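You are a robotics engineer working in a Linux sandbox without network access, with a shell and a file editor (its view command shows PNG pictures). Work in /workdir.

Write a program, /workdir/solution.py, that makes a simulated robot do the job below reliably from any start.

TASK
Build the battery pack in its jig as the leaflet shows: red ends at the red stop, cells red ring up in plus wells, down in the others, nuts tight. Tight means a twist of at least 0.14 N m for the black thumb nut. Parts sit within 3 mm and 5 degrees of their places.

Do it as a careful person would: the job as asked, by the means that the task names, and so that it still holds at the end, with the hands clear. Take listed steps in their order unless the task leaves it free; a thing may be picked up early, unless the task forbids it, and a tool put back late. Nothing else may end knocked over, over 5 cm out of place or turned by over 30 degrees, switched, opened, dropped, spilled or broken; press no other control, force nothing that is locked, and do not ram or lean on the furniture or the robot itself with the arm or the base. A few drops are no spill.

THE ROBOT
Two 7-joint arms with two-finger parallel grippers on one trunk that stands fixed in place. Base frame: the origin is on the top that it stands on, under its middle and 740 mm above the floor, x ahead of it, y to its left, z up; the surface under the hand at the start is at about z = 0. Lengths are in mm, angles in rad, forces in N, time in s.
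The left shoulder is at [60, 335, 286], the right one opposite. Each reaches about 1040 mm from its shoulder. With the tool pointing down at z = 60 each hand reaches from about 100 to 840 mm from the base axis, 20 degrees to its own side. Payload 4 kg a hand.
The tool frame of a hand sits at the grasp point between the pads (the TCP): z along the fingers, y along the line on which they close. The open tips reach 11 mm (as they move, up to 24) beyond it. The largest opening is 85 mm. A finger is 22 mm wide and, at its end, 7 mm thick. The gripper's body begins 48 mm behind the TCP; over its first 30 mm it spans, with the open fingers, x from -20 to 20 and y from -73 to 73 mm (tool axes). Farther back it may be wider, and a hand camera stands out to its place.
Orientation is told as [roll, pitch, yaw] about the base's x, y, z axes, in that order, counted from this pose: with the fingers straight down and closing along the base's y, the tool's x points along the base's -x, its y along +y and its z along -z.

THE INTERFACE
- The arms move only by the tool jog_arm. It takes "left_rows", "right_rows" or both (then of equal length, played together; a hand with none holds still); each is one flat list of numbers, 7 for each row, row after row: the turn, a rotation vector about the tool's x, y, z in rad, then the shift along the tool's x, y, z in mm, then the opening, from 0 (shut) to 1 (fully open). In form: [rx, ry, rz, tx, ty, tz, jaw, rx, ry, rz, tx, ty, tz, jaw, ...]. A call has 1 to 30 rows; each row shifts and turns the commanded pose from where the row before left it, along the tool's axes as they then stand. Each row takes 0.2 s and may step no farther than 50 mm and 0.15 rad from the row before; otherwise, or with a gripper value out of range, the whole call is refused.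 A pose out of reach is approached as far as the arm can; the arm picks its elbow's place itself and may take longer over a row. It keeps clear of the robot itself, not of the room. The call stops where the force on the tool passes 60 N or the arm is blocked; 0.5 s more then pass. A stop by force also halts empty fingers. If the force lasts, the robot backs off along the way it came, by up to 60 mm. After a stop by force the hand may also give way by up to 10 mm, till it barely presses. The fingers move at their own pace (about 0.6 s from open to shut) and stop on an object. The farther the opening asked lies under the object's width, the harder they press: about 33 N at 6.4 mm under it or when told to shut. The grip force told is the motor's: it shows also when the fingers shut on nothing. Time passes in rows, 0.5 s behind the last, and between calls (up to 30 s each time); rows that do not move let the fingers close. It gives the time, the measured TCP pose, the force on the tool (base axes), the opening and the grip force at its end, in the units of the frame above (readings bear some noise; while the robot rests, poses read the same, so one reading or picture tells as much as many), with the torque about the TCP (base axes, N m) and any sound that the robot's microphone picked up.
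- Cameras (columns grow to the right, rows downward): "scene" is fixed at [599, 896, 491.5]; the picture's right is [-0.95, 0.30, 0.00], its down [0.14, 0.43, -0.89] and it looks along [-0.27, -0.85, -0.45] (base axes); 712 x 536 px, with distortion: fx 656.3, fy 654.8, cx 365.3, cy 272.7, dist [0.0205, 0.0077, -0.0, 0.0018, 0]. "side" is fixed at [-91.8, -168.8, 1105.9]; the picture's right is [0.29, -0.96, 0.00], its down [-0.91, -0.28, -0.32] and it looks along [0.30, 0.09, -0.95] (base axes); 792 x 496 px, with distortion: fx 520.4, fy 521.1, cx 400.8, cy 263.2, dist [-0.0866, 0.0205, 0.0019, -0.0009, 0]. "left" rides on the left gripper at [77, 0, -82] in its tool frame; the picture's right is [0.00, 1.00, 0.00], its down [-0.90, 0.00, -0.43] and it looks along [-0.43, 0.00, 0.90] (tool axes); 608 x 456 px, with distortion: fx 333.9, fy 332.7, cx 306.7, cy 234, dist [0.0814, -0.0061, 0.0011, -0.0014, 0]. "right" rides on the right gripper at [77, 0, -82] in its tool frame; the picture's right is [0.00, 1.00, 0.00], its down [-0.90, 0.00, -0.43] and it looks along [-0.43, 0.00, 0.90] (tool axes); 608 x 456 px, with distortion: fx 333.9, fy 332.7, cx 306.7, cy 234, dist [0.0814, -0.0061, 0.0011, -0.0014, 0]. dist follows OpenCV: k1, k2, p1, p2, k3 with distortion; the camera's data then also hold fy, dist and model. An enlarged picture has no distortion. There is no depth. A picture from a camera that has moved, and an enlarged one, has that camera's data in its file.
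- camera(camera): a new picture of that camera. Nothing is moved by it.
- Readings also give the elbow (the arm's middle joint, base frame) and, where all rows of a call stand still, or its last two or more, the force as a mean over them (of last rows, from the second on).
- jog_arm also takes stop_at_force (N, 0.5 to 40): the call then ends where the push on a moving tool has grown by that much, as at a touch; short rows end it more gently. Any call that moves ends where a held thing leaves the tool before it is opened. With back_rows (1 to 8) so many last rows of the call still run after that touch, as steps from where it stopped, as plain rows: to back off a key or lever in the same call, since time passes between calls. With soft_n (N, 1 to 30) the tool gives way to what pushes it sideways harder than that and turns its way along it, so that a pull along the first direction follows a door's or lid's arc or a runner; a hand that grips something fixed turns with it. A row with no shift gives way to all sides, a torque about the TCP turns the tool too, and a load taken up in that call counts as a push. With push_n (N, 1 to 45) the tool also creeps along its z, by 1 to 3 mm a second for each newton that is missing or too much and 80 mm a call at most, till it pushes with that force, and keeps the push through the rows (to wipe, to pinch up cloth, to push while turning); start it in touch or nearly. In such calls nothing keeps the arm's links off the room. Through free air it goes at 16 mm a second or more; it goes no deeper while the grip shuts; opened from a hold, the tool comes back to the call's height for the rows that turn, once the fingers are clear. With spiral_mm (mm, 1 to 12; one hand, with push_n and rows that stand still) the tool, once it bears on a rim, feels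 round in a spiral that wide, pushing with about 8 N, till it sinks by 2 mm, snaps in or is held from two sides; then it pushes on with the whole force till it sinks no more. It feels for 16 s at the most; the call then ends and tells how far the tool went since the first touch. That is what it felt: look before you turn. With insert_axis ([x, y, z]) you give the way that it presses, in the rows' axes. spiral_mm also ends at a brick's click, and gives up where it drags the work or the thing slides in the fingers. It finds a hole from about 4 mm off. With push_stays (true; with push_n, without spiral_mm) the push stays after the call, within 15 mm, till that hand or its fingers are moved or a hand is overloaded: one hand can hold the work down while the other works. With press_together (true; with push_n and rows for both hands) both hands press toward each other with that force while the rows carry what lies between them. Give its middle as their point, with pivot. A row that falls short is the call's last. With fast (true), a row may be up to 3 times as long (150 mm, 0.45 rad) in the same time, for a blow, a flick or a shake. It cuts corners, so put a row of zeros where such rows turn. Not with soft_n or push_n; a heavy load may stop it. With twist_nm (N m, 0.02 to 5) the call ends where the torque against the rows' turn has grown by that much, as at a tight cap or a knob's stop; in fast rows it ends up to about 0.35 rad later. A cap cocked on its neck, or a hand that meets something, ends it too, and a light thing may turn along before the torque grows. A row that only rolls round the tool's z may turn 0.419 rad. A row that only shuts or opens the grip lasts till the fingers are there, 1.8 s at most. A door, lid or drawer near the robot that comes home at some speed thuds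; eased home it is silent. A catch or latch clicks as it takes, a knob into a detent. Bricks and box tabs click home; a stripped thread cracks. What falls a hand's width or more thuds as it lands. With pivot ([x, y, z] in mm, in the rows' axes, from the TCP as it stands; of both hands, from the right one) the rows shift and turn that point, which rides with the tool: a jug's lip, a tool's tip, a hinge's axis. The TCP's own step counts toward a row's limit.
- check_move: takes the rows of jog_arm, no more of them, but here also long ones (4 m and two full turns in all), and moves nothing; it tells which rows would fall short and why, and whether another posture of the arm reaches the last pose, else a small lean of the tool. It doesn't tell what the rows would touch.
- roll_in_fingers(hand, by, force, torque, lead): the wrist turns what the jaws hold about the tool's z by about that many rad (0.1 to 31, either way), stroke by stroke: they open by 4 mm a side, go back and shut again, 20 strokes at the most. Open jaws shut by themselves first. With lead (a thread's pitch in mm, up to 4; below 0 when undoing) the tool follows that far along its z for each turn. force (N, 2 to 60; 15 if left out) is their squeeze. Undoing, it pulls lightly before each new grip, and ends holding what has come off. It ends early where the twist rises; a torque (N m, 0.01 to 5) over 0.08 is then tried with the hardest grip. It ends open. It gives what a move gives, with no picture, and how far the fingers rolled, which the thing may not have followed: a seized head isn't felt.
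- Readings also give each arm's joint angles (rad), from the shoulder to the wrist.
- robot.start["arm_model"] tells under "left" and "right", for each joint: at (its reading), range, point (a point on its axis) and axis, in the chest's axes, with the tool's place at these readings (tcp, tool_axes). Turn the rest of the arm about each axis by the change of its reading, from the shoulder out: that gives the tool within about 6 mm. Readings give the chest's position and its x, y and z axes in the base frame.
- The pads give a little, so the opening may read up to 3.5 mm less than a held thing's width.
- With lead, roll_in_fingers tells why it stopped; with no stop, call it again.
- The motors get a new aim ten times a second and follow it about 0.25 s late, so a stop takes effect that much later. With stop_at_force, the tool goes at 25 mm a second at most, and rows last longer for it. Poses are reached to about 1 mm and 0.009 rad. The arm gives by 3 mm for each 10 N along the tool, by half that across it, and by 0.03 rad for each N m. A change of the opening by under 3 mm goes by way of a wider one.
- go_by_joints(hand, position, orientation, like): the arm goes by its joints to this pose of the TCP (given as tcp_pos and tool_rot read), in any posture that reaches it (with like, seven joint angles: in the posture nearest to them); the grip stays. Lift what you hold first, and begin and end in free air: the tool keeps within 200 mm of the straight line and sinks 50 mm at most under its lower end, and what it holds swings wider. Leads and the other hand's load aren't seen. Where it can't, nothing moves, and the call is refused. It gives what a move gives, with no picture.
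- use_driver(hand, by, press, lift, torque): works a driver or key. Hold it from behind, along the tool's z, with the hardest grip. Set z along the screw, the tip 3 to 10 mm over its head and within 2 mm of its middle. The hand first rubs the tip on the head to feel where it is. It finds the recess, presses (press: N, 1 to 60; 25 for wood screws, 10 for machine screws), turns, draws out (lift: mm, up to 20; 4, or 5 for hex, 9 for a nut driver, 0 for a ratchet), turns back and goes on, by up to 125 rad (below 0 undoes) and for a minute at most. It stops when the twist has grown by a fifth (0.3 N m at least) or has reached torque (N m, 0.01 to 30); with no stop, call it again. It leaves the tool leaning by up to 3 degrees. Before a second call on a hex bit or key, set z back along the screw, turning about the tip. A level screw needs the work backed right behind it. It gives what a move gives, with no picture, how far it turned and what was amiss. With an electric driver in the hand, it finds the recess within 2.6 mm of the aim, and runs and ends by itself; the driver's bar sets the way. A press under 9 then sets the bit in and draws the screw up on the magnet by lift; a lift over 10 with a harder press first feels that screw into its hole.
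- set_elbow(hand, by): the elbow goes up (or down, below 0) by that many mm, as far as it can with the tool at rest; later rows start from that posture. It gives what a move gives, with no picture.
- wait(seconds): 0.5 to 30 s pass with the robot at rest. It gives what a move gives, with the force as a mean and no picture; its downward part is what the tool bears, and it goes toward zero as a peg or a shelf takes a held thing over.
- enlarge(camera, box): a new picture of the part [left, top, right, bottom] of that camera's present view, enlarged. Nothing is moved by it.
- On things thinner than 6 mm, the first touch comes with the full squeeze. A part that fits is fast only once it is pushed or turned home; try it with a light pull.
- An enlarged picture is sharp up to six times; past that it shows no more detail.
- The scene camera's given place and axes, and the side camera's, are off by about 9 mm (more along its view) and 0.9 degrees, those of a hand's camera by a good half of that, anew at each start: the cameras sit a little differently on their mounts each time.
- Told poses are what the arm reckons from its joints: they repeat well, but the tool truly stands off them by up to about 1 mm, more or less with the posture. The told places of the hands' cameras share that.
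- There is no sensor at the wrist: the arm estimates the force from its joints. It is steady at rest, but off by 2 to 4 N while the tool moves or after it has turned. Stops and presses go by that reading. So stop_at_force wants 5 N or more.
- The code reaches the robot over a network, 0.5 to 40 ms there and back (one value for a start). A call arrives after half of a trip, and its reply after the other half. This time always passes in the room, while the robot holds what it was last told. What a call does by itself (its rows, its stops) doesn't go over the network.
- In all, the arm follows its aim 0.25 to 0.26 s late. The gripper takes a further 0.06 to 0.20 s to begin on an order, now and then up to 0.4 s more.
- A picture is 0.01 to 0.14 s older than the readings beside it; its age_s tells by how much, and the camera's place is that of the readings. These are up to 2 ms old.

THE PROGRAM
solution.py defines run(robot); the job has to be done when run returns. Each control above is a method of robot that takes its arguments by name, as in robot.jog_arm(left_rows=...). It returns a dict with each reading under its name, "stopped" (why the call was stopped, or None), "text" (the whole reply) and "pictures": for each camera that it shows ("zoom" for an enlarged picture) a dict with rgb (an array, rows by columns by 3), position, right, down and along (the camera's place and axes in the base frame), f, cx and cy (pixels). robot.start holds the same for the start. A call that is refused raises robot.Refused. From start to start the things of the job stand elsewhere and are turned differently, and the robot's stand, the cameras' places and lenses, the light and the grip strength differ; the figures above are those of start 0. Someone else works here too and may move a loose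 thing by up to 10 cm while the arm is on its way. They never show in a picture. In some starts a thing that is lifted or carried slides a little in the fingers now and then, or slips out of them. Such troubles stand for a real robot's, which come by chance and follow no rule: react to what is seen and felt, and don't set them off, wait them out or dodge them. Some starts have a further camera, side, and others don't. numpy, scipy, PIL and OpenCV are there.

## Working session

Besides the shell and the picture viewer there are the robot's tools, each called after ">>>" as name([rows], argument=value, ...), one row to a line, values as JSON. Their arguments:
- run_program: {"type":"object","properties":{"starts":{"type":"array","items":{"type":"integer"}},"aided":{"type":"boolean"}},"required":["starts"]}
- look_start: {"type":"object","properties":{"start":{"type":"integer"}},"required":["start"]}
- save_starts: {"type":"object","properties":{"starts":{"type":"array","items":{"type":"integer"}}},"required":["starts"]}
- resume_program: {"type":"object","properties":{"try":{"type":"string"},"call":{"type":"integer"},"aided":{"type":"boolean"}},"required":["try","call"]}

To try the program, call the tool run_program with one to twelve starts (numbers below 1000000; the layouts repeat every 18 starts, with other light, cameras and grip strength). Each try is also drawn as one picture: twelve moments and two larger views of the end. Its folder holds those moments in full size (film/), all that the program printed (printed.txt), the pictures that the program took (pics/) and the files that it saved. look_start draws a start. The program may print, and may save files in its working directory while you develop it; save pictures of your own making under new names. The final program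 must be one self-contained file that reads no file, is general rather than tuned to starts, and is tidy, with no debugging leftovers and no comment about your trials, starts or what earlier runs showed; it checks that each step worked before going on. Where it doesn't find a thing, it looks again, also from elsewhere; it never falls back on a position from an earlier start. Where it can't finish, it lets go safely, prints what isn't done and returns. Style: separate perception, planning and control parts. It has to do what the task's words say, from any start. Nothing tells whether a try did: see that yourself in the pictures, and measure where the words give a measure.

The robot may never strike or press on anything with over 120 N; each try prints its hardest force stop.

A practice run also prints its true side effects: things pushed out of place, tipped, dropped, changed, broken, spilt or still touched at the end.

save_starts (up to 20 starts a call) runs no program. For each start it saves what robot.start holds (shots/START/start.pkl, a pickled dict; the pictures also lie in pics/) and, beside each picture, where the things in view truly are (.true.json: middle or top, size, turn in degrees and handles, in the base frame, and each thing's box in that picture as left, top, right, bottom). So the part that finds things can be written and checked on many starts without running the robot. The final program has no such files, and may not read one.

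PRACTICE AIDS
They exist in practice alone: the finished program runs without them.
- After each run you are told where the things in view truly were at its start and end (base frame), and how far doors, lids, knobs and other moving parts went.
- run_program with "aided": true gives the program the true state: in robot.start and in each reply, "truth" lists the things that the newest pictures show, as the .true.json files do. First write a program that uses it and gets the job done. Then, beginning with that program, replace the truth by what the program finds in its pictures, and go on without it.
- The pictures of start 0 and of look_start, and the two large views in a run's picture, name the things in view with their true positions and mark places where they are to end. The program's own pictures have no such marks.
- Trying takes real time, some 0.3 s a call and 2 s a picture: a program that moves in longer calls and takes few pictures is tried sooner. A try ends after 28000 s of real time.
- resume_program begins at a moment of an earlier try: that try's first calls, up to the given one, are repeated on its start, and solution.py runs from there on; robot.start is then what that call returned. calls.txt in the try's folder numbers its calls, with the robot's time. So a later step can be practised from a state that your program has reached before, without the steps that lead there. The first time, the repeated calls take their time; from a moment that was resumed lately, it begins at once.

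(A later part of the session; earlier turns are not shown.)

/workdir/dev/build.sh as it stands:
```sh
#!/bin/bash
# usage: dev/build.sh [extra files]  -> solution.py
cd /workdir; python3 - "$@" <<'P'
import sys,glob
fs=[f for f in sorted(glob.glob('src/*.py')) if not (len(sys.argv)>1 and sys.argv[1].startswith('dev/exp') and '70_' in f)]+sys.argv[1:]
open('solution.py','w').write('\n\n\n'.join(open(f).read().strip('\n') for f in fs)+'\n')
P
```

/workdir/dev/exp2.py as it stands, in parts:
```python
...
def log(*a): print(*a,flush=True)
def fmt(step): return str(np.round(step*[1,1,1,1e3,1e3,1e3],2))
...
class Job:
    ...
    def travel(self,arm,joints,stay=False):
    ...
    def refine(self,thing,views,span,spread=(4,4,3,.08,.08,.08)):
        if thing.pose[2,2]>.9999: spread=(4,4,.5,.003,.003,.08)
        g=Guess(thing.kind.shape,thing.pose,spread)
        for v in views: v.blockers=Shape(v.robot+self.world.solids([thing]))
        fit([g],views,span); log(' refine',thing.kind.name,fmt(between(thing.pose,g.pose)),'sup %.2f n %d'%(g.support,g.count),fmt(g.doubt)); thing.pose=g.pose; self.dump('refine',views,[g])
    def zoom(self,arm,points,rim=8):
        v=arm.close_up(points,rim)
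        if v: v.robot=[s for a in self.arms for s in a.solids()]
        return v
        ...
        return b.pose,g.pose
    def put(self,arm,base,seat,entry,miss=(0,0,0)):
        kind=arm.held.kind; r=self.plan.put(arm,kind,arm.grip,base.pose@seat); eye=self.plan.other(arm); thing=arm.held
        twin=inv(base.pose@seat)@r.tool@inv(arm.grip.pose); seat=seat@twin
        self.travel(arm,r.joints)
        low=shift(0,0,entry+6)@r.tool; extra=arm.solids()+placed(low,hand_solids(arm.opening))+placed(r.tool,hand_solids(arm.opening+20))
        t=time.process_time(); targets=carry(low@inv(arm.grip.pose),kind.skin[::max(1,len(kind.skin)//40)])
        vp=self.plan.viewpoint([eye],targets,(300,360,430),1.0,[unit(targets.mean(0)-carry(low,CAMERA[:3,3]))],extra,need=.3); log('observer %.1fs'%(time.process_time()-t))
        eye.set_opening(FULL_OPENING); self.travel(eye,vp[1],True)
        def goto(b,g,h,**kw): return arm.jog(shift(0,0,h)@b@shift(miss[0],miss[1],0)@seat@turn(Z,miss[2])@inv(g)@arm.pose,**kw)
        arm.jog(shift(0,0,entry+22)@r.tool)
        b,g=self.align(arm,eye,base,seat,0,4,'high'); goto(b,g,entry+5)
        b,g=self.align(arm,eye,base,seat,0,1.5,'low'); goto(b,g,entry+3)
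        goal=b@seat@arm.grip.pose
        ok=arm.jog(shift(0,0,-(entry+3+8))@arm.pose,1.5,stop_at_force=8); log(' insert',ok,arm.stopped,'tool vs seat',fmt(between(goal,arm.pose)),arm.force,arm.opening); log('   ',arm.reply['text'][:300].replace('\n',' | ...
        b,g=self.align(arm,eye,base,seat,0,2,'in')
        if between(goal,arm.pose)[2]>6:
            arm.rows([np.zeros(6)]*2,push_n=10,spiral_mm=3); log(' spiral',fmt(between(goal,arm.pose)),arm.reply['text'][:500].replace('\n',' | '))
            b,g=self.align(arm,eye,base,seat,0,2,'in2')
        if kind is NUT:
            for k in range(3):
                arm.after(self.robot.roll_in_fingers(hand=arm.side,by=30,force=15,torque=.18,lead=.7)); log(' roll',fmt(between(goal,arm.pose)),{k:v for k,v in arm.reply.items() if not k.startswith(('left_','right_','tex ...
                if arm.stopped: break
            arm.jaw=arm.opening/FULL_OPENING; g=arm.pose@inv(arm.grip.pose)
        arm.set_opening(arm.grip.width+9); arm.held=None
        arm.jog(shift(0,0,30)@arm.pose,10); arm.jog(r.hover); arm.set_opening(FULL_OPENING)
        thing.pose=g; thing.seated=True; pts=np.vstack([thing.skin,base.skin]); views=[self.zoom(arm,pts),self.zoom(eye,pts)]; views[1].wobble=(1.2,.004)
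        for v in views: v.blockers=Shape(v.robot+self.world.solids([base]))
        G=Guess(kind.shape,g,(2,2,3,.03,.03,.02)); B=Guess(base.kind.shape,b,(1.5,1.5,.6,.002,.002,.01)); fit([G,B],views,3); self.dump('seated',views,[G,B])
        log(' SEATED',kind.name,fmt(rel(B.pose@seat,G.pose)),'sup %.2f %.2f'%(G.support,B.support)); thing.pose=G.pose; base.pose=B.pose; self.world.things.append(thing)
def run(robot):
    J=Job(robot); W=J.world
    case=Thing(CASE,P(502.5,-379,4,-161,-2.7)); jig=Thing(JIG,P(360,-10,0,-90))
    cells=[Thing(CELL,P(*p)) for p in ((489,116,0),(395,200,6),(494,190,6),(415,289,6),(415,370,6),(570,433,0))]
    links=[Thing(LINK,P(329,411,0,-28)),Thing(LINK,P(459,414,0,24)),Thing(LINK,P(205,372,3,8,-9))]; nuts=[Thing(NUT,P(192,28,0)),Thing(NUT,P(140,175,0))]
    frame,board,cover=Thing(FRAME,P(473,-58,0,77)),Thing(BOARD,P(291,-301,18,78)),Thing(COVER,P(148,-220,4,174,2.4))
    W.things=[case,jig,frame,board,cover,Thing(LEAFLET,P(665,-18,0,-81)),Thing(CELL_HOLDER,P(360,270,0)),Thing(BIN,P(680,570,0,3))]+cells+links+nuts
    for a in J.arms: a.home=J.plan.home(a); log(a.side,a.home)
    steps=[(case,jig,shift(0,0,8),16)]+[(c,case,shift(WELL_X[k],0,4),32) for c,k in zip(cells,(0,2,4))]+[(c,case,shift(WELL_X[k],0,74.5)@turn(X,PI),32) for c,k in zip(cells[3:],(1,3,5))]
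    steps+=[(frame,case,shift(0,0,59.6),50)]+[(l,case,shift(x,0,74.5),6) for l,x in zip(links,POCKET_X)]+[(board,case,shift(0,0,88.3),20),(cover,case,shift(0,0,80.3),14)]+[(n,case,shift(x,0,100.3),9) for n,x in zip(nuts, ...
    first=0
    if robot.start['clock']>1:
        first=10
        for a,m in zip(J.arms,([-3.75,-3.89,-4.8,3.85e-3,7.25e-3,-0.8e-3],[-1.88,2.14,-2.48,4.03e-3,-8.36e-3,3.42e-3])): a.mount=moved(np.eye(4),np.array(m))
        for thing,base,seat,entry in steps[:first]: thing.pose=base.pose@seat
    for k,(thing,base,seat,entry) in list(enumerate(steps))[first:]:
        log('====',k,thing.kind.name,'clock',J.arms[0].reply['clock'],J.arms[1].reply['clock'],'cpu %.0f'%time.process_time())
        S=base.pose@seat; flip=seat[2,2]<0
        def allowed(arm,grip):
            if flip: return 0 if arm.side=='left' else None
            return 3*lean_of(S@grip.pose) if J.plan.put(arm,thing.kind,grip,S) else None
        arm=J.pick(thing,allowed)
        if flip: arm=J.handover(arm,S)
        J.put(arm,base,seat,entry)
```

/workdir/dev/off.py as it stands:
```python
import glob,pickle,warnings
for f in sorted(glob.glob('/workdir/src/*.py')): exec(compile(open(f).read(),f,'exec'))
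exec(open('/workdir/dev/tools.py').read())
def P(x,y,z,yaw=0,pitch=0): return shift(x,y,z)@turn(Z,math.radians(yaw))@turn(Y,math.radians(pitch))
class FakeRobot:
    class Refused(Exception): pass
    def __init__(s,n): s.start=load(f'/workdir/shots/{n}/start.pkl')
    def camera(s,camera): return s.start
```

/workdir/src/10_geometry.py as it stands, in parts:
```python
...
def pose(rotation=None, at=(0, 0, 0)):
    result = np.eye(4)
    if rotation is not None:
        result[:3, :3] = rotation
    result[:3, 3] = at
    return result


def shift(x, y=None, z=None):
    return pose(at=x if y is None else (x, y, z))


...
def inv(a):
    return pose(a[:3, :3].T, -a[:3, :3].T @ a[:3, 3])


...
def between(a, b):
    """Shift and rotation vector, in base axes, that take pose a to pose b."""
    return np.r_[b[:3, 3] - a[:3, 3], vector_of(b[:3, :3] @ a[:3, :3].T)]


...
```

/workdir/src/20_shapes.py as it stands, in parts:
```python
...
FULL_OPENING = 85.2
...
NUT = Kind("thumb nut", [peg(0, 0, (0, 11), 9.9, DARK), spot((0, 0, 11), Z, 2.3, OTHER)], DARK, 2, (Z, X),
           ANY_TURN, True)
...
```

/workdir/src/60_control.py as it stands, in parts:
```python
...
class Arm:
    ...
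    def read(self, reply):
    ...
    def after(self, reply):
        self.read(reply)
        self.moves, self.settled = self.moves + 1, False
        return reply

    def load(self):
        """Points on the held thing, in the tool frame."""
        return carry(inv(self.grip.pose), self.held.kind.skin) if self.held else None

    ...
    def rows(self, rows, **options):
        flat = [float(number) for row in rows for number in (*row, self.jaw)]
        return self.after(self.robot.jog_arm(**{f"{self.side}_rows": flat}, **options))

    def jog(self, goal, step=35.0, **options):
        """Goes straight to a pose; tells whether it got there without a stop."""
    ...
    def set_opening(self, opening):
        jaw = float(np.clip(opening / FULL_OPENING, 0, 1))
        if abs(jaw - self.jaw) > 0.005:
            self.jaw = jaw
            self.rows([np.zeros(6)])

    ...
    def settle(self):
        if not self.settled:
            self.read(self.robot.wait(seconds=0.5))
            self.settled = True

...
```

View /workdir/tmp/a.png

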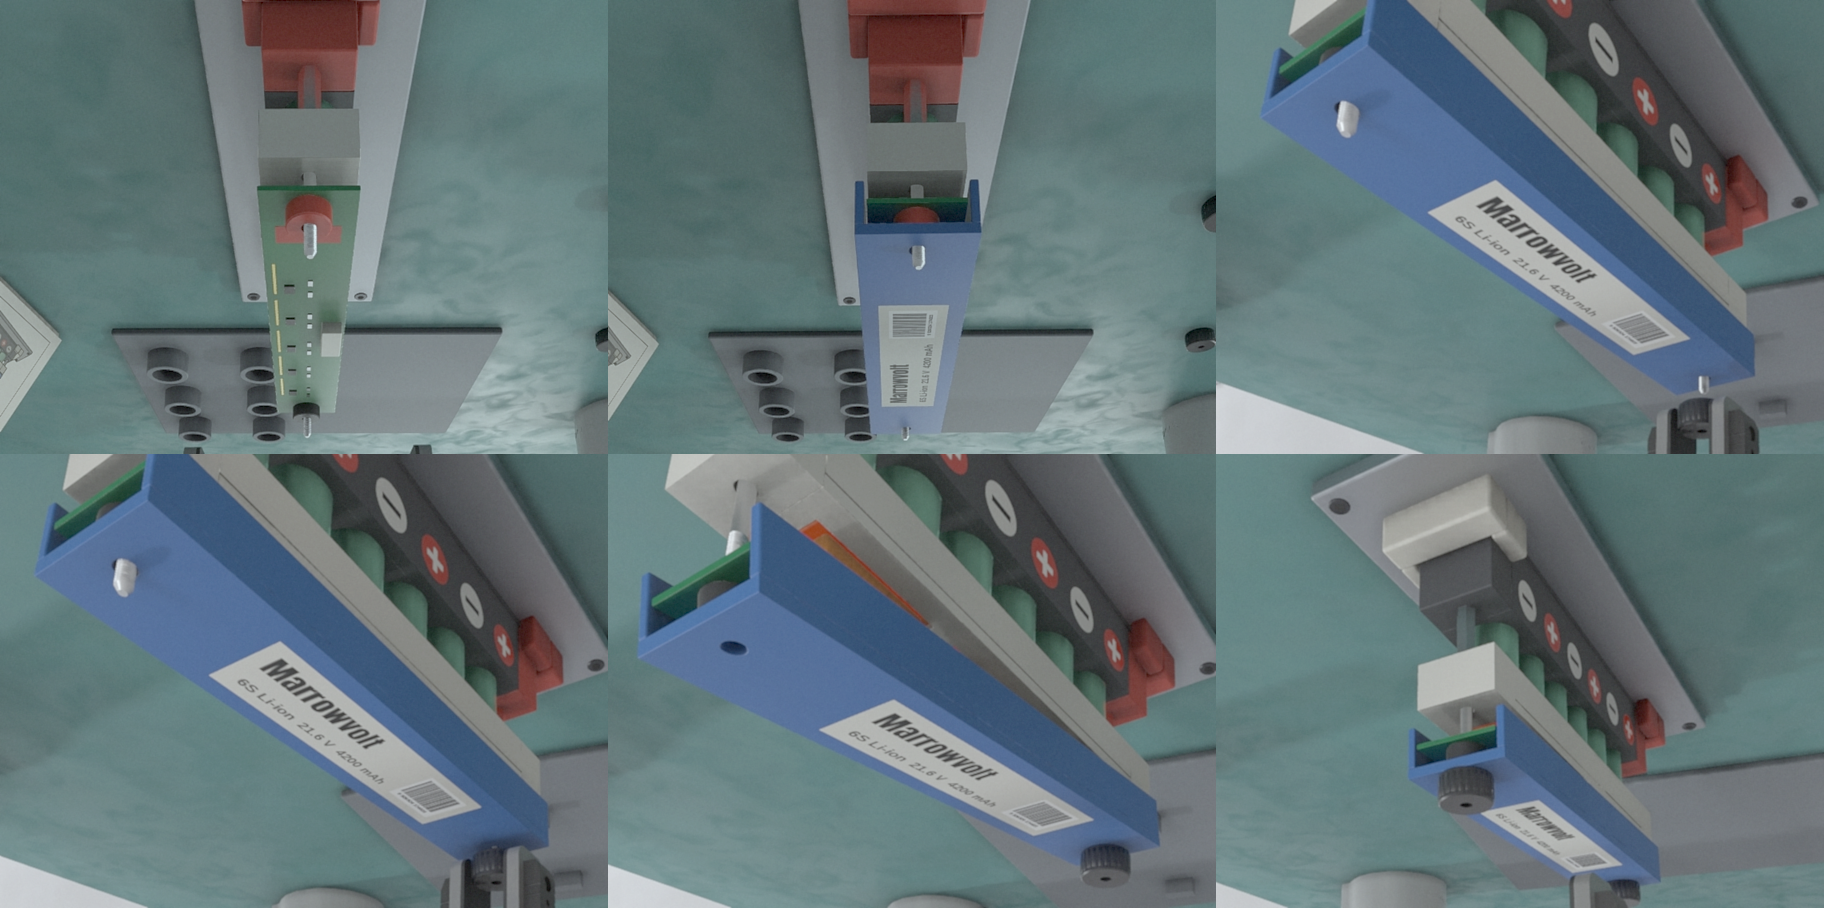

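```bash
cd /workdir && grep -n roll runs/009_start0/calls.txt | head -3; python3 - <<'P'
s=open('dev/exp2.py').read()
s=s.replace("shift(0,0,88.3),20","shift(0,0,89),20").replace("shift(0,0,80.3),14","shift(0,0,82.2),14").replace("shift(x,0,100.3),9","shift(x,0,102.2),7")
s=s.replace("first=10\n","first=14\n")
s=s.replace("""            for k in range(3):
                arm.after(self.robot.roll_in_fingers(hand=arm.side,by=30,force=15,torque=.18,lead=.7)); log(' roll',fmt(between(goal,arm.pose)),{k:v for k,v in arm.reply.items() if not k.startswith(('left_','right_','text','pictures','chest'))})
                if arm.stopped: break
            arm.jaw=arm.opening/FULL_OPENING; g=arm.pose@inv(arm.grip.pose)
""","""            for k in range(3):
                self.roll(arm,30,.2)
                if arm.stopped: break
            g=arm.pose@inv(arm.grip.pose)
""")
s=s.replace("    def put(self,","""    def roll(self,arm,by,torque):
        arm.after(self.robot.roll_in_fingers(hand=arm.side,by=by,force=15,torque=torque,lead=.7)); arm.jaw=arm.opening/FULL_OPENING
        log(' roll',arm.pose[:3,3],arm.joints[6],arm.opening,arm.reply[arm.side+'_moment'],{k:v for k,v in arm.reply.items() if not k.startswith(('left_','right_','text','pictures','chest'))})
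    def regrip(self,arm,nut):
        grip=NUT.grips[6]; self.world.things.remove(nut); r=self.plan.put(arm,NUT,grip,pose(None,nut.pose[:3,3])); self.world.things.append(nut)
        arm.set_opening(FULL_OPENING); self.travel(arm,r.joints); v=self.zoom(arm,nut.skin,25); self.refine(nut,[v],3,(3,3,1,.02,.02,.001))
        tool=pose(r.tool[:3,:3],nut.pose[:3,3]+grip.pose[:3,3]); arm.set_opening(30); arm.jog(shift(0,0,15)@tool); arm.jog(tool,4,stop_at_force=10); log(' at',arm.pose[:3,3],arm.stopped)
        for k in range(2): self.roll(arm,30,.2)
        arm.set_opening(0); arm.settle(); log(arm.reply[arm.side+'_moment'])
        for k in range(4):
            arm.rows([np.r_[0,0,.03,0,0,0]],twist_nm=.25); arm.settle(); log('   twist',arm.joints[6],arm.reply[arm.side+'_moment'],arm.stopped)
            if abs(arm.reply[arm.side+'_moment'][2])>.26: break
        arm.set_opening(30); arm.jog(r.hover); arm.set_opening(FULL_OPENING); v=self.zoom(arm,nut.skin,60); self.refine(nut,[v],3,(3,3,1,.02,.02,.001))
        log([t for t in self.robot.camera(camera=arm.side).get('truth',[])])
    def put(self,""")
s=s.replace("    for k,(thing,base,seat,entry) in list(enumerate(steps))[first:]:","""    arm=J.arms[1]; arm.jaw=0; J.roll(arm,17,.06); nuts[0].pose=shift(0,0,1)@nuts[0].pose; arm.set_opening(30); arm.jog(shift(0,0,60)@arm.pose)
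    for k,(thing,base,seat,entry) in list(enumerate(steps))[first:]:""")
s+="    J.regrip(arm,nuts[0]); J.regrip(arm,nuts[1])\n"
open('dev/exp3.py','w').write(s)
P
dev/build.sh dev/exp3.py; python3 -c "
exec(open('dev/off.py').read()); print(NUT.grips[6].pose)"
```

```text
645:645 824.7 s roll_in_fingers
646:646 897.9 s roll_in_fingers
647:647 958.0 s roll_in_fingers
[[-1.    0.    0.    0.  ]
 [ 0.    1.    0.    0.  ]
 [ 0.    0.   -1.   26.54]
 [ 0.    0.    0.    1.  ]]
```

>>> resume_program(try="009_start0", call=644, aided=true)

```text
start 0: the program ran to its end; ended at 1203 s after 97 calls; force stops 0; side effects: none; picture: runs/010_start0/film.png
truly, at the start (base frame, mm): cell case middle [502.0, -379.0, 58.0], turned -161.0 degrees; white cell frame middle [473.0, -58.0, 9.0], turned 77.0 degrees; green balance board middle [291.0, -301.0, 23.0], turned 78.0 degrees; blue pack cover middle [148.0, -220.0, 14.0], turned 174.0 degrees; red-ringed cell middle [415.0, 370.0, 41.0], turned -109.0 degrees; red-ringed cell middle [415.0, 289.0, 41.0], turned 49.0 degrees; red-ringed cell middle [395.0, 200.0, 41.0], turned -90.0 degrees; red-ringed cell middle [570.0, 433.0, 35.0], turned -140.0 degrees; red-ringed cell middle [489.0, 116.0, 35.0], turned 41.0 degrees; red-ringed cell middle [494.0, 190.0, 41.0], turned 39.0 degrees; orange cell link middle [205.0, 372.0, 10.0], turned 6.0 degrees; orange cell link middle [329.0, 411.0, 7.0], turned -28.0 degrees; orange cell link middle [459.0, 414.0, 7.0], turned -158.0 degrees; black thumb nut middle [140.0, 175.0, 6.0], turned -28.0 degrees; black thumb nut middle [192.0, 28.0, 6.0], turned 50.0 degrees; leaflet middle [665.0, -18.0, 133.0], turned -81.0 degrees
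truly, at the end (base frame, mm): cell case middle [360.0, -10.0, 62.0], turned -90.0 degrees; white cell frame middle [360.0, -10.0, 77.0], turned 90.0 degrees; green balance board middle [360.0, -10.0, 101.0], turned -90.0 degrees; blue pack cover middle [360.0, -10.0, 100.0], turned -90.0 degrees; red-ringed cell middle [360.0, 3.0, 47.0], turned -36.0 degrees; red-ringed cell middle [360.0, -47.0, 47.0], turned -79.0 degrees; red-ringed cell middle [360.0, -22.0, 47.0], turned -121.0 degrees; red-ringed cell middle [360.0, 53.0, 47.0], turned 169.0 degrees; red-ringed cell middle [360.0, -72.0, 47.0], turned -50.0 degrees; red-ringed cell middle [360.0, 28.0, 47.0], turned 10.0 degrees; orange cell link middle [338.0, 278.0, 13.0], turned -85.0 degrees; orange cell link middle [360.0, -59.0, 90.0], turned -90.0 degrees; orange cell link middle [360.0, -10.0, 89.0], turned 90.0 degrees; black thumb nut middle [360.0, 74.0, 114.0], turned -83.0 degrees; black thumb nut middle [360.0, -94.0, 117.0], turned 49.0 degrees; cell holder middle [360.0, 270.0, 11.0], turned -90.0 degrees
 [-0.1, 0.28, 0.08] None
   twist -1.208 [0.01, -0.27, 0.07] None
   twist -1.215 [-0.12, -0.09, 0.09] None
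 refine thumb nut [ 0.39  0.35  0.38 -8.09 -1.02  0.  ] sup 0.93 n 39 [ 0.46  0.35  0.51  9.55 12.71  1.  ]
[{'name': 'cell case', 'centre': [360.0, -10.0, 62.0], 'size': [186.0, 32.0, 108.0], 'yaw': -90.0, 'tilt': 0, 'foot_top_z': [8.0, 116.0]}, {'name': 'white cell frame', 'centre': [360.0, -10.0, 77.0], 'size': [186.0, 32.0, 19.0], 'yaw': 90.0, 'tilt': 0, 'foot_top_z': [68.0, 87.0]}, {'name': 'green balance board', 'centre': [360.0, -10.0, 101.0], 'size': [186.0, 32.0, 9.0], 'yaw': -90.0, 'tilt': 1, 'foot_top_z': [95.0, 107.0]}, {'name': 'blue pack cover', 'centre': [360.0, -10.0, 100.0], 'size': [186.0, 39.0, 20.0], 'yaw': -90.0, 'tilt': 1, 'foot_top_z': [88.0, 111.0]}, {'name': 'red-ringed cell', 'centre': [360.0, 3.0, 47.0], 'size': [21.0, 21.0, 70.0], 'yaw': -36.0, 'tilt': 180, 'foot_top_z': [12.0, 82.0]}, {'name': 'red-ringed cell', 'centre': [360.0, -47.0, 47.0], 'size': [21.0, 21.0, 70.0], 'yaw': -79.0, 'tilt': 180, 'foot_top_z': [12.0, 83.0]}, {'name': 'red-ringed cell', 'centre': [360.0, -22.0, 47.0], 'size': [21.0, 21.0, 70.0], 'yaw': -121.0, 'tilt': 0, 'foot_top_z': [12.0, 83.0]}, {'name': 'red-ringed cell', 'centre': [360.0, 53.0, 47.0], 'size': [21.0, 21.0, 70.0], 'yaw': 169.0, 'tilt': 180, 'foot_top_z': [12.0, 83.0]}, {'name': 'red-ringed cell', 'centre': [360.0, -72.0, 47.0], 'size': [21.0, 21.0, 70.0], 'yaw': -50.0, 'tilt': 0, 'foot_top_z': [12.0, 83.0]}, {'name': 'red-ringed cell', 'centre': [360.0, 28.0, 47.0], 'size': [21.0, 21.0, 70.0], 'yaw': 10.0, 'tilt': 0, 'foot_top_z': [12.0, 83.0]}, {'name': 'orange cell link', 'centre': [338.0, 278.0, 13.0], 'size': [40.0, 14.0, 14.0], 'yaw': -85.0, 'tilt': 95, 'foot_top_z': [5.0, 20.0]}, {'name': 'orange cell link', 'centre': [360.0, -59.0, 90.0], 'size': [40.0, 14.0, 14.0], 'yaw': -90.0, 'tilt': 0, 'foot_top_z':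 [82.0, 97.0]}, {'name': 'orange cell link', 'centre': [360.0, -10.0, 89.0], 'size': [40.0, 14.0, 14.0], 'yaw': 90.0, 'tilt': 0, 'foot_top_z': [82.0, 96.0]}, {'name': 'black thumb nut', 'centre': [360.0, 74.0, 114.0], 'size': [20.0, 20.0, 11.0], 'yaw': -83.0, 'tilt': 0, 'foot_top_z': [108.0, 119.0]}, {'name': 'black thumb nut', 'centre': [360.0, -94.0, 117.0], 'size': [20.0, 20.0, 11.0], 'yaw': 49.0, 'tilt': 0, 'foot_top_z': [111.0, 122.0]}, {'name': 'cell holder', 'centre': [360.0, 270.0, 11.0], 'size': [210.0, 280.0, 22.0], 'yaw': -90.0, 'tilt': 0, 'foot_top_z': [0.0, 22.0]}]
```

```bash
cd /workdir && grep -v "^    clock\|^\[{" runs/010_start0/printed.txt | sed -e 's/stopped in row.*tool got/STOP/' | cut -c1-230 | grep -v "observer\|lifted\|descended"
```

```text
left [-0.7   0.04  0.    1.52 -0.    1.58  0.  ]
right [-0.7   0.04 -0.    1.52  0.    1.58  0.  ]
 roll [359.5 -93.8 138.1] -2.972 28.8 [-0.21, 0.01, 0.02] {'stopped': None, 'clock': 831.0, 'fingers rolled': 17.0, 'strokes': 6, 'truth': [{'name': 'cell case', 'centre': [360.0, -10.0, 62.0], 'size': [186.0, 32.0, 108.0], 'yaw':
==== 14 thumb nut clock 767.4 833.2 cpu 1
travel left 1 0.02s [313. 542. 400.] [-0.7   0.04  0.    1.52 -0.    1.58  0.  ]
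  posture off [ 0.09 -0.01  0.1   0.01 -0.01 -0.    0.01]
travel right 1 0.11s [140. 175. 167.] [ 1.41  0.6  -0.    1.49 -0.    1.05 -2.46]
 refine thumb nut [ 0.26  1.16  0.11 -0.13  0.06  4.04] sup 0.86 n 88 [ 0.4   0.41  0.4   2.88  2.91 79.4 ]
 refine thumb nut [-0.06 -0.21 -0.15  0.02 -0.04  0.13] sup 0.87 n 177 [ 0.27  0.28  0.31  2.77  2.8  80.  ]
 shut 19.2 32.7 [ 1.5 -0.5  0.2]
 inhand [ 0.39  0.49 -0.49  0.47 41.16  0.18] sup 0.97 n 70 [ 0.12  0.18  0.2  12.21  9.58 10.  ]
travel right 1 0.05s [360.  76. 171.] [ 0.95  0.61 -0.    1.47  0.03  1.1   0.6 ]
travel left 1 0.02s [442. 216. 247.] [-0.18  0.62  0.    1.54 -0.61  1.6  -0.69]
  high 2 part in seat [  2.39   0.16  28.9   11.66 -31.39  -5.86] sup 0.95 0.57 n 106 30 base moved [ 0.09  2.99  0.19 -0.14  3.13  3.96]
  high 3 part in seat [  1.19  -0.21  30.25   6.67 -28.83   2.51] sup 0.94 0.79 n 130 191 base moved [ 0.27  1.47 -0.95 -2.61 -0.8  -4.4 ]
  low 2 part in seat [-1.49 -0.68 10.24 -7.08  2.52  0.88] sup 0.94 0.76 n 107 19 base moved [ 0.25 -0.05  0.38  0.56 -0.05 -1.83]
  low 3 part in seat [-2.03 -0.76 11.59 -6.85  8.68  5.52] sup 0.94 0.87 n 133 183 base moved [-0.03 -0.5  -0.76  0.05 -0.47 -6.44]
 insert False STOP tool vs seat [ 0.1  -0.83  2.9   5.63 -0.93 -3.1 ] [ 1.  -1.3  2.4] 19.6
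  in 2 part in seat [ 0.42  0.1   1.87  6.   15.86 -7.31] sup 0.92 0.89 n 110 24 base moved [ 0.39  0.19  0.2   0.31  0.01 -2.06]
  in 3 part in seat [ 0.05  0.13  2.64  5.18 29.   -2.22] sup 0.93 0.87 n 137 183 base moved [-0.03  0.09 -0.33  0.51 -0.55 -7.16]
 roll [360.   74.7 137. ] -3.061 29.6 [0.07, 0.07, -0.13] {'stopped': None, 'clock': 941.3, 'fingers rolled': 16.755, 'strokes': 6, 'truth': [{'name': 'cell case', 'centre': [360.0, -10.0, 62.0], 'size': [186.0, 32.0, 108.0], 'yaw
 roll [360.6  74.8 135.3] -3.058 28.8 [0.18, 0.3, -0.22] {'stopped': None, 'clock': 1012.3, 'fingers rolled': 15.708, 'strokes': 6, 'truth': [{'name': 'cell case', 'centre': [360.0, -10.0, 62.0], 'size': [186.0, 32.0, 108.0], 'yaw
 roll [360.1  75.2 135.1] -1.487 28.8 [0.18, -0.06, -0.04] {'stopped': 'the twist at the wrist rose to the torque asked for', 'clock': 1089.6, 'fingers rolled': 14.382, 'strokes': 7, 'truth': [{'name': 'cell case', 'centre': [360.
 SEATED thumb nut [   -0.54     0.08    -2.31    -7.48    21.65 -2282.54] sup 0.89 0.87
travel right 1 0.03s [360. -94. 172.] [ 0.66  0.34 -0.    1.93 -0.    0.88 -0.66]
 refine thumb nut [-0.74  0.38 -0.16  0.06 -0.54 32.09] sup 0.92 n 76 [ 0.44  0.34  0.43  2.88  2.94 55.77]
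 at [359.3 -93.9 138.1] None
 roll [359.5 -93.8 138. ] -0.623 30.8 [-0.18, 0.11, -0.14] {'stopped': 'the twist at the wrist rose to the torque asked for', 'clock': 1135.5, 'fingers rolled': 3.334, 'strokes': 4, 'truth': [{'name': 'cell case', 'centre': [360.0
 roll [359.3 -93.7 137.9] -0.698 28.8 [-0.34, 0.28, -0.02] {'stopped': 'the twist at the wrist rose to the torque asked for', 'clock': 1146.7, 'fingers rolled': 0.035, 'strokes': 2, 'truth': [{'name': 'cell case', 'centre': [360.0
[-0.36, 0.21, 0.0]
   twist -0.717 [-0.01, -0.08, 0.03] None
   twist -0.744 [-0.24, 0.14, 0.14] None
   twist -0.768 [0.02, 0.18, 0.09] None
   twist -0.792 [0.15, -0.28, 0.21] None
 refine thumb nut [  0.26   0.29  -0.17   0.33  -0.4  -49.9 ] sup 0.91 n 52 [ 0.45  0.34  0.45  2.95  2.98 50.1 ]
travel right 1 0.03s [360.  74. 172.] [ 0.93  0.58 -0.    1.51 -0.    1.05 -0.93]
 refine thumb nut [-0.59  0.83 -0.62 13.81 -8.22 -0.01] sup 0.89 n 57 [ 0.42  0.35  0.45  8.3  11.76  1.  ]
 at [360.   74.8 133. ] None
 roll [359.7  74.8 132.7] -1.169 28.8 [0.01, -0.25, -0.1] {'stopped': 'the twist at the wrist rose to the torque asked for', 'clock': 1178.0, 'fingers rolled': 0.279, 'strokes': 2, 'truth': [{'name': 'cell case', 'centre': [360.0,
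 roll [359.9  74.8 132.6] -1.183 28.8 [-0.12, -0.15, -0.18] {'stopped': 'the twist at the wrist rose to the torque asked for', 'clock': 1188.7, 'fingers rolled': 0.0, 'strokes': 2, 'truth': [{'name': 'cell case', 'centre': [360.0,
[-0.2, -0.23, -0.14]
   twist -1.192 [-0.06, 0.05, 0.08] None
   twist -1.201 [-0.1, 0.28, 0.08] None
   twist -1.208 [0.01, -0.27, 0.07] None
   twist -1.215 [-0.12, -0.09, 0.09] None
 refine thumb nut [ 0.39  0.35  0.38 -8.09 -1.02  0.  ] sup 0.93 n 39 [ 0.46  0.35  0.51  9.55 12.71  1.  ]
```

View /workdir/runs/010_start0/film.png

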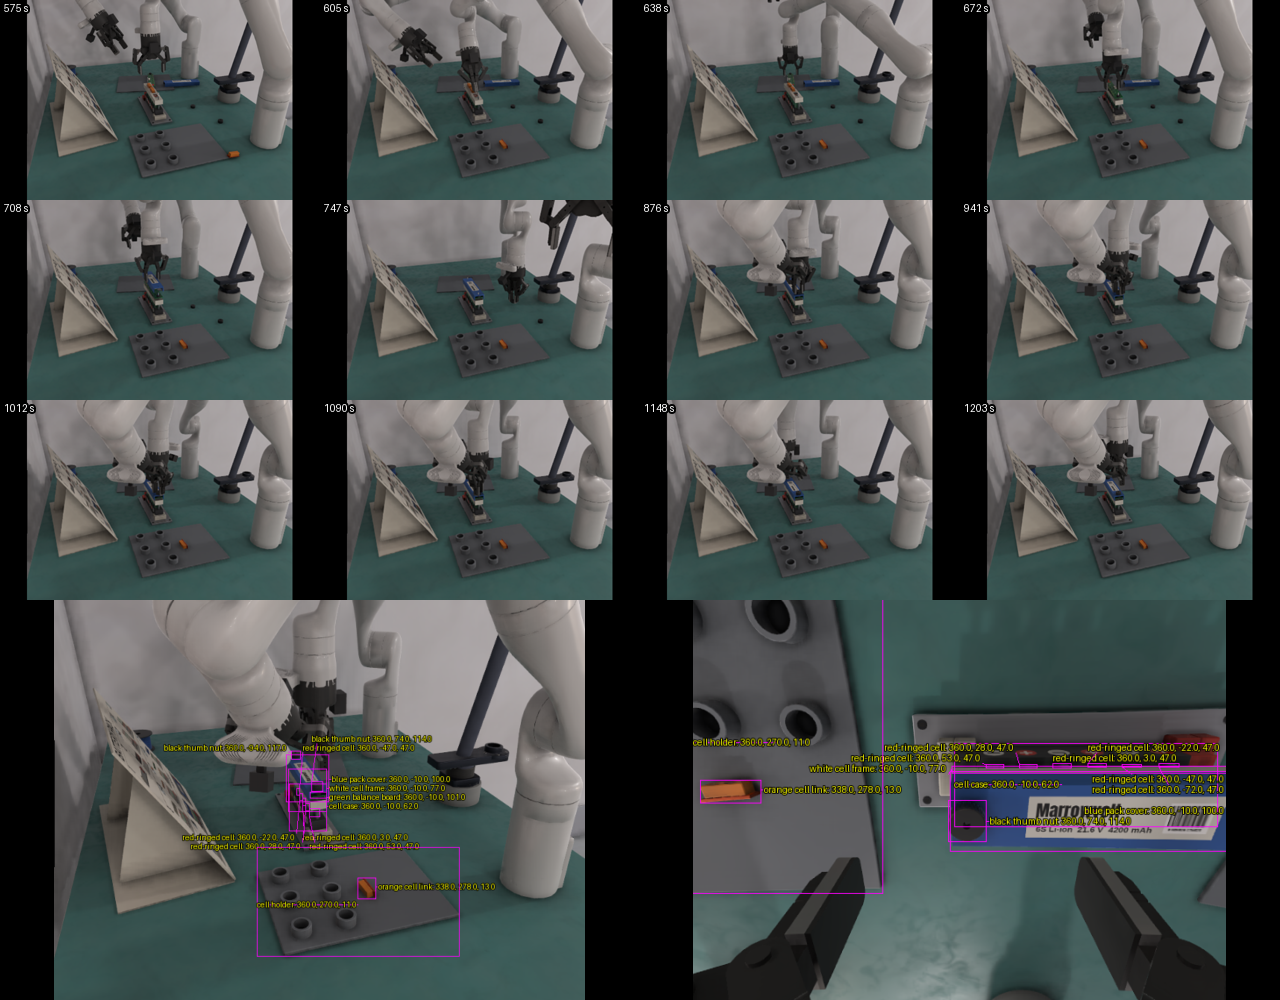

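```bash
cd /workdir
python3 - <<'P'
import json,glob
for n in range(18):
    T={}
    for f in glob.glob(f'shots/{n}/pics/*.true.json'):
        d=json.load(open(f)); d=d if isinstance(d,list) else d.get('things',d)
        for t in d: T[(t['name'],tuple(t['centre']))]=t
    if n==0: print(t)
    s=''
    for (name,c),t in sorted(T.items()):
        k=name.split()[-1]
        if k in('board','cover','frame','case'): s+=f" {k[:2]} z{t['foot_top_z'][0]:.0f} t{t['tilt']}"
    print(n,len(T),s,sorted(set(k[0].split()[-1] for k in T)-{'board','cover','frame','case','cell','link','nut'}))
P
```

```text
{'name': 'leaflet', 'centre': [665.0, -18.0, 133.0], 'size': [420.0, 193.0, 265.0], 'yaw': -81.0, 'tilt': 0, 'foot_top_z': [0.0, 265.0], 'box': [-29, 235, 326, 484]}
0 16  co z0 t2 ca z0 t3 bo z18 t0 fr z0 t0 ['leaflet']
1 16  co z0 t0 ca z0 t3 bo z18 t0 fr z0 t5 ['holder']
2 16  co z0 t9 ca z0 t0 bo z18 t0 fr z6 t0 ['leaflet']
3 16  co z0 t3 ca z0 t4 bo z18 t0 fr z0 t2 ['holder']
4 16  co z0 t0 ca z0 t3 bo z18 t0 fr z0 t0 ['holder']
5 16  co z0 t0 ca z0 t4 bo z18 t0 fr z6 t0 ['leaflet']
6 16  co z0 t9 ca z0 t4 bo z18 t0 fr z8 t0 ['leaflet']
7 16  co z0 t3 ca z6 t0 bo z18 t0 fr z6 t0 ['holder']
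8 16  co z6 t0 ca z6 t0 bo z18 t0 fr z0 t0 ['leaflet']
9 16  co z0 t3 ca z6 t0 bo z18 t0 fr z0 t4 ['holder']
10 16  co z0 t0 ca z0 t4 bo z18 t0 fr z6 t0 ['holder']
11 16  co z6 t0 ca z6 t0 bo z18 t0 fr z0 t4 ['holder']
12 16  co z0 t0 ca z6 t0 bo z18 t0 fr z6 t0 ['leaflet']
13 16  co z0 t3 ca z6 t0 bo z18 t0 fr z0 t0 ['leaflet']
14 16  co z0 t3 ca z0 t6 bo z18 t0 fr z0 t0 ['holder']
15 16  co z0 t9 ca z6 t0 bo z18 t0 fr z0 t16 ['holder']
16 16  co z0 t4 ca z6 t0 bo z18 t0 fr z8 t0 ['holder']
17 16  co z0 t4 ca z0 t0 bo z18 t0 fr z6 t0 ['holder']
```

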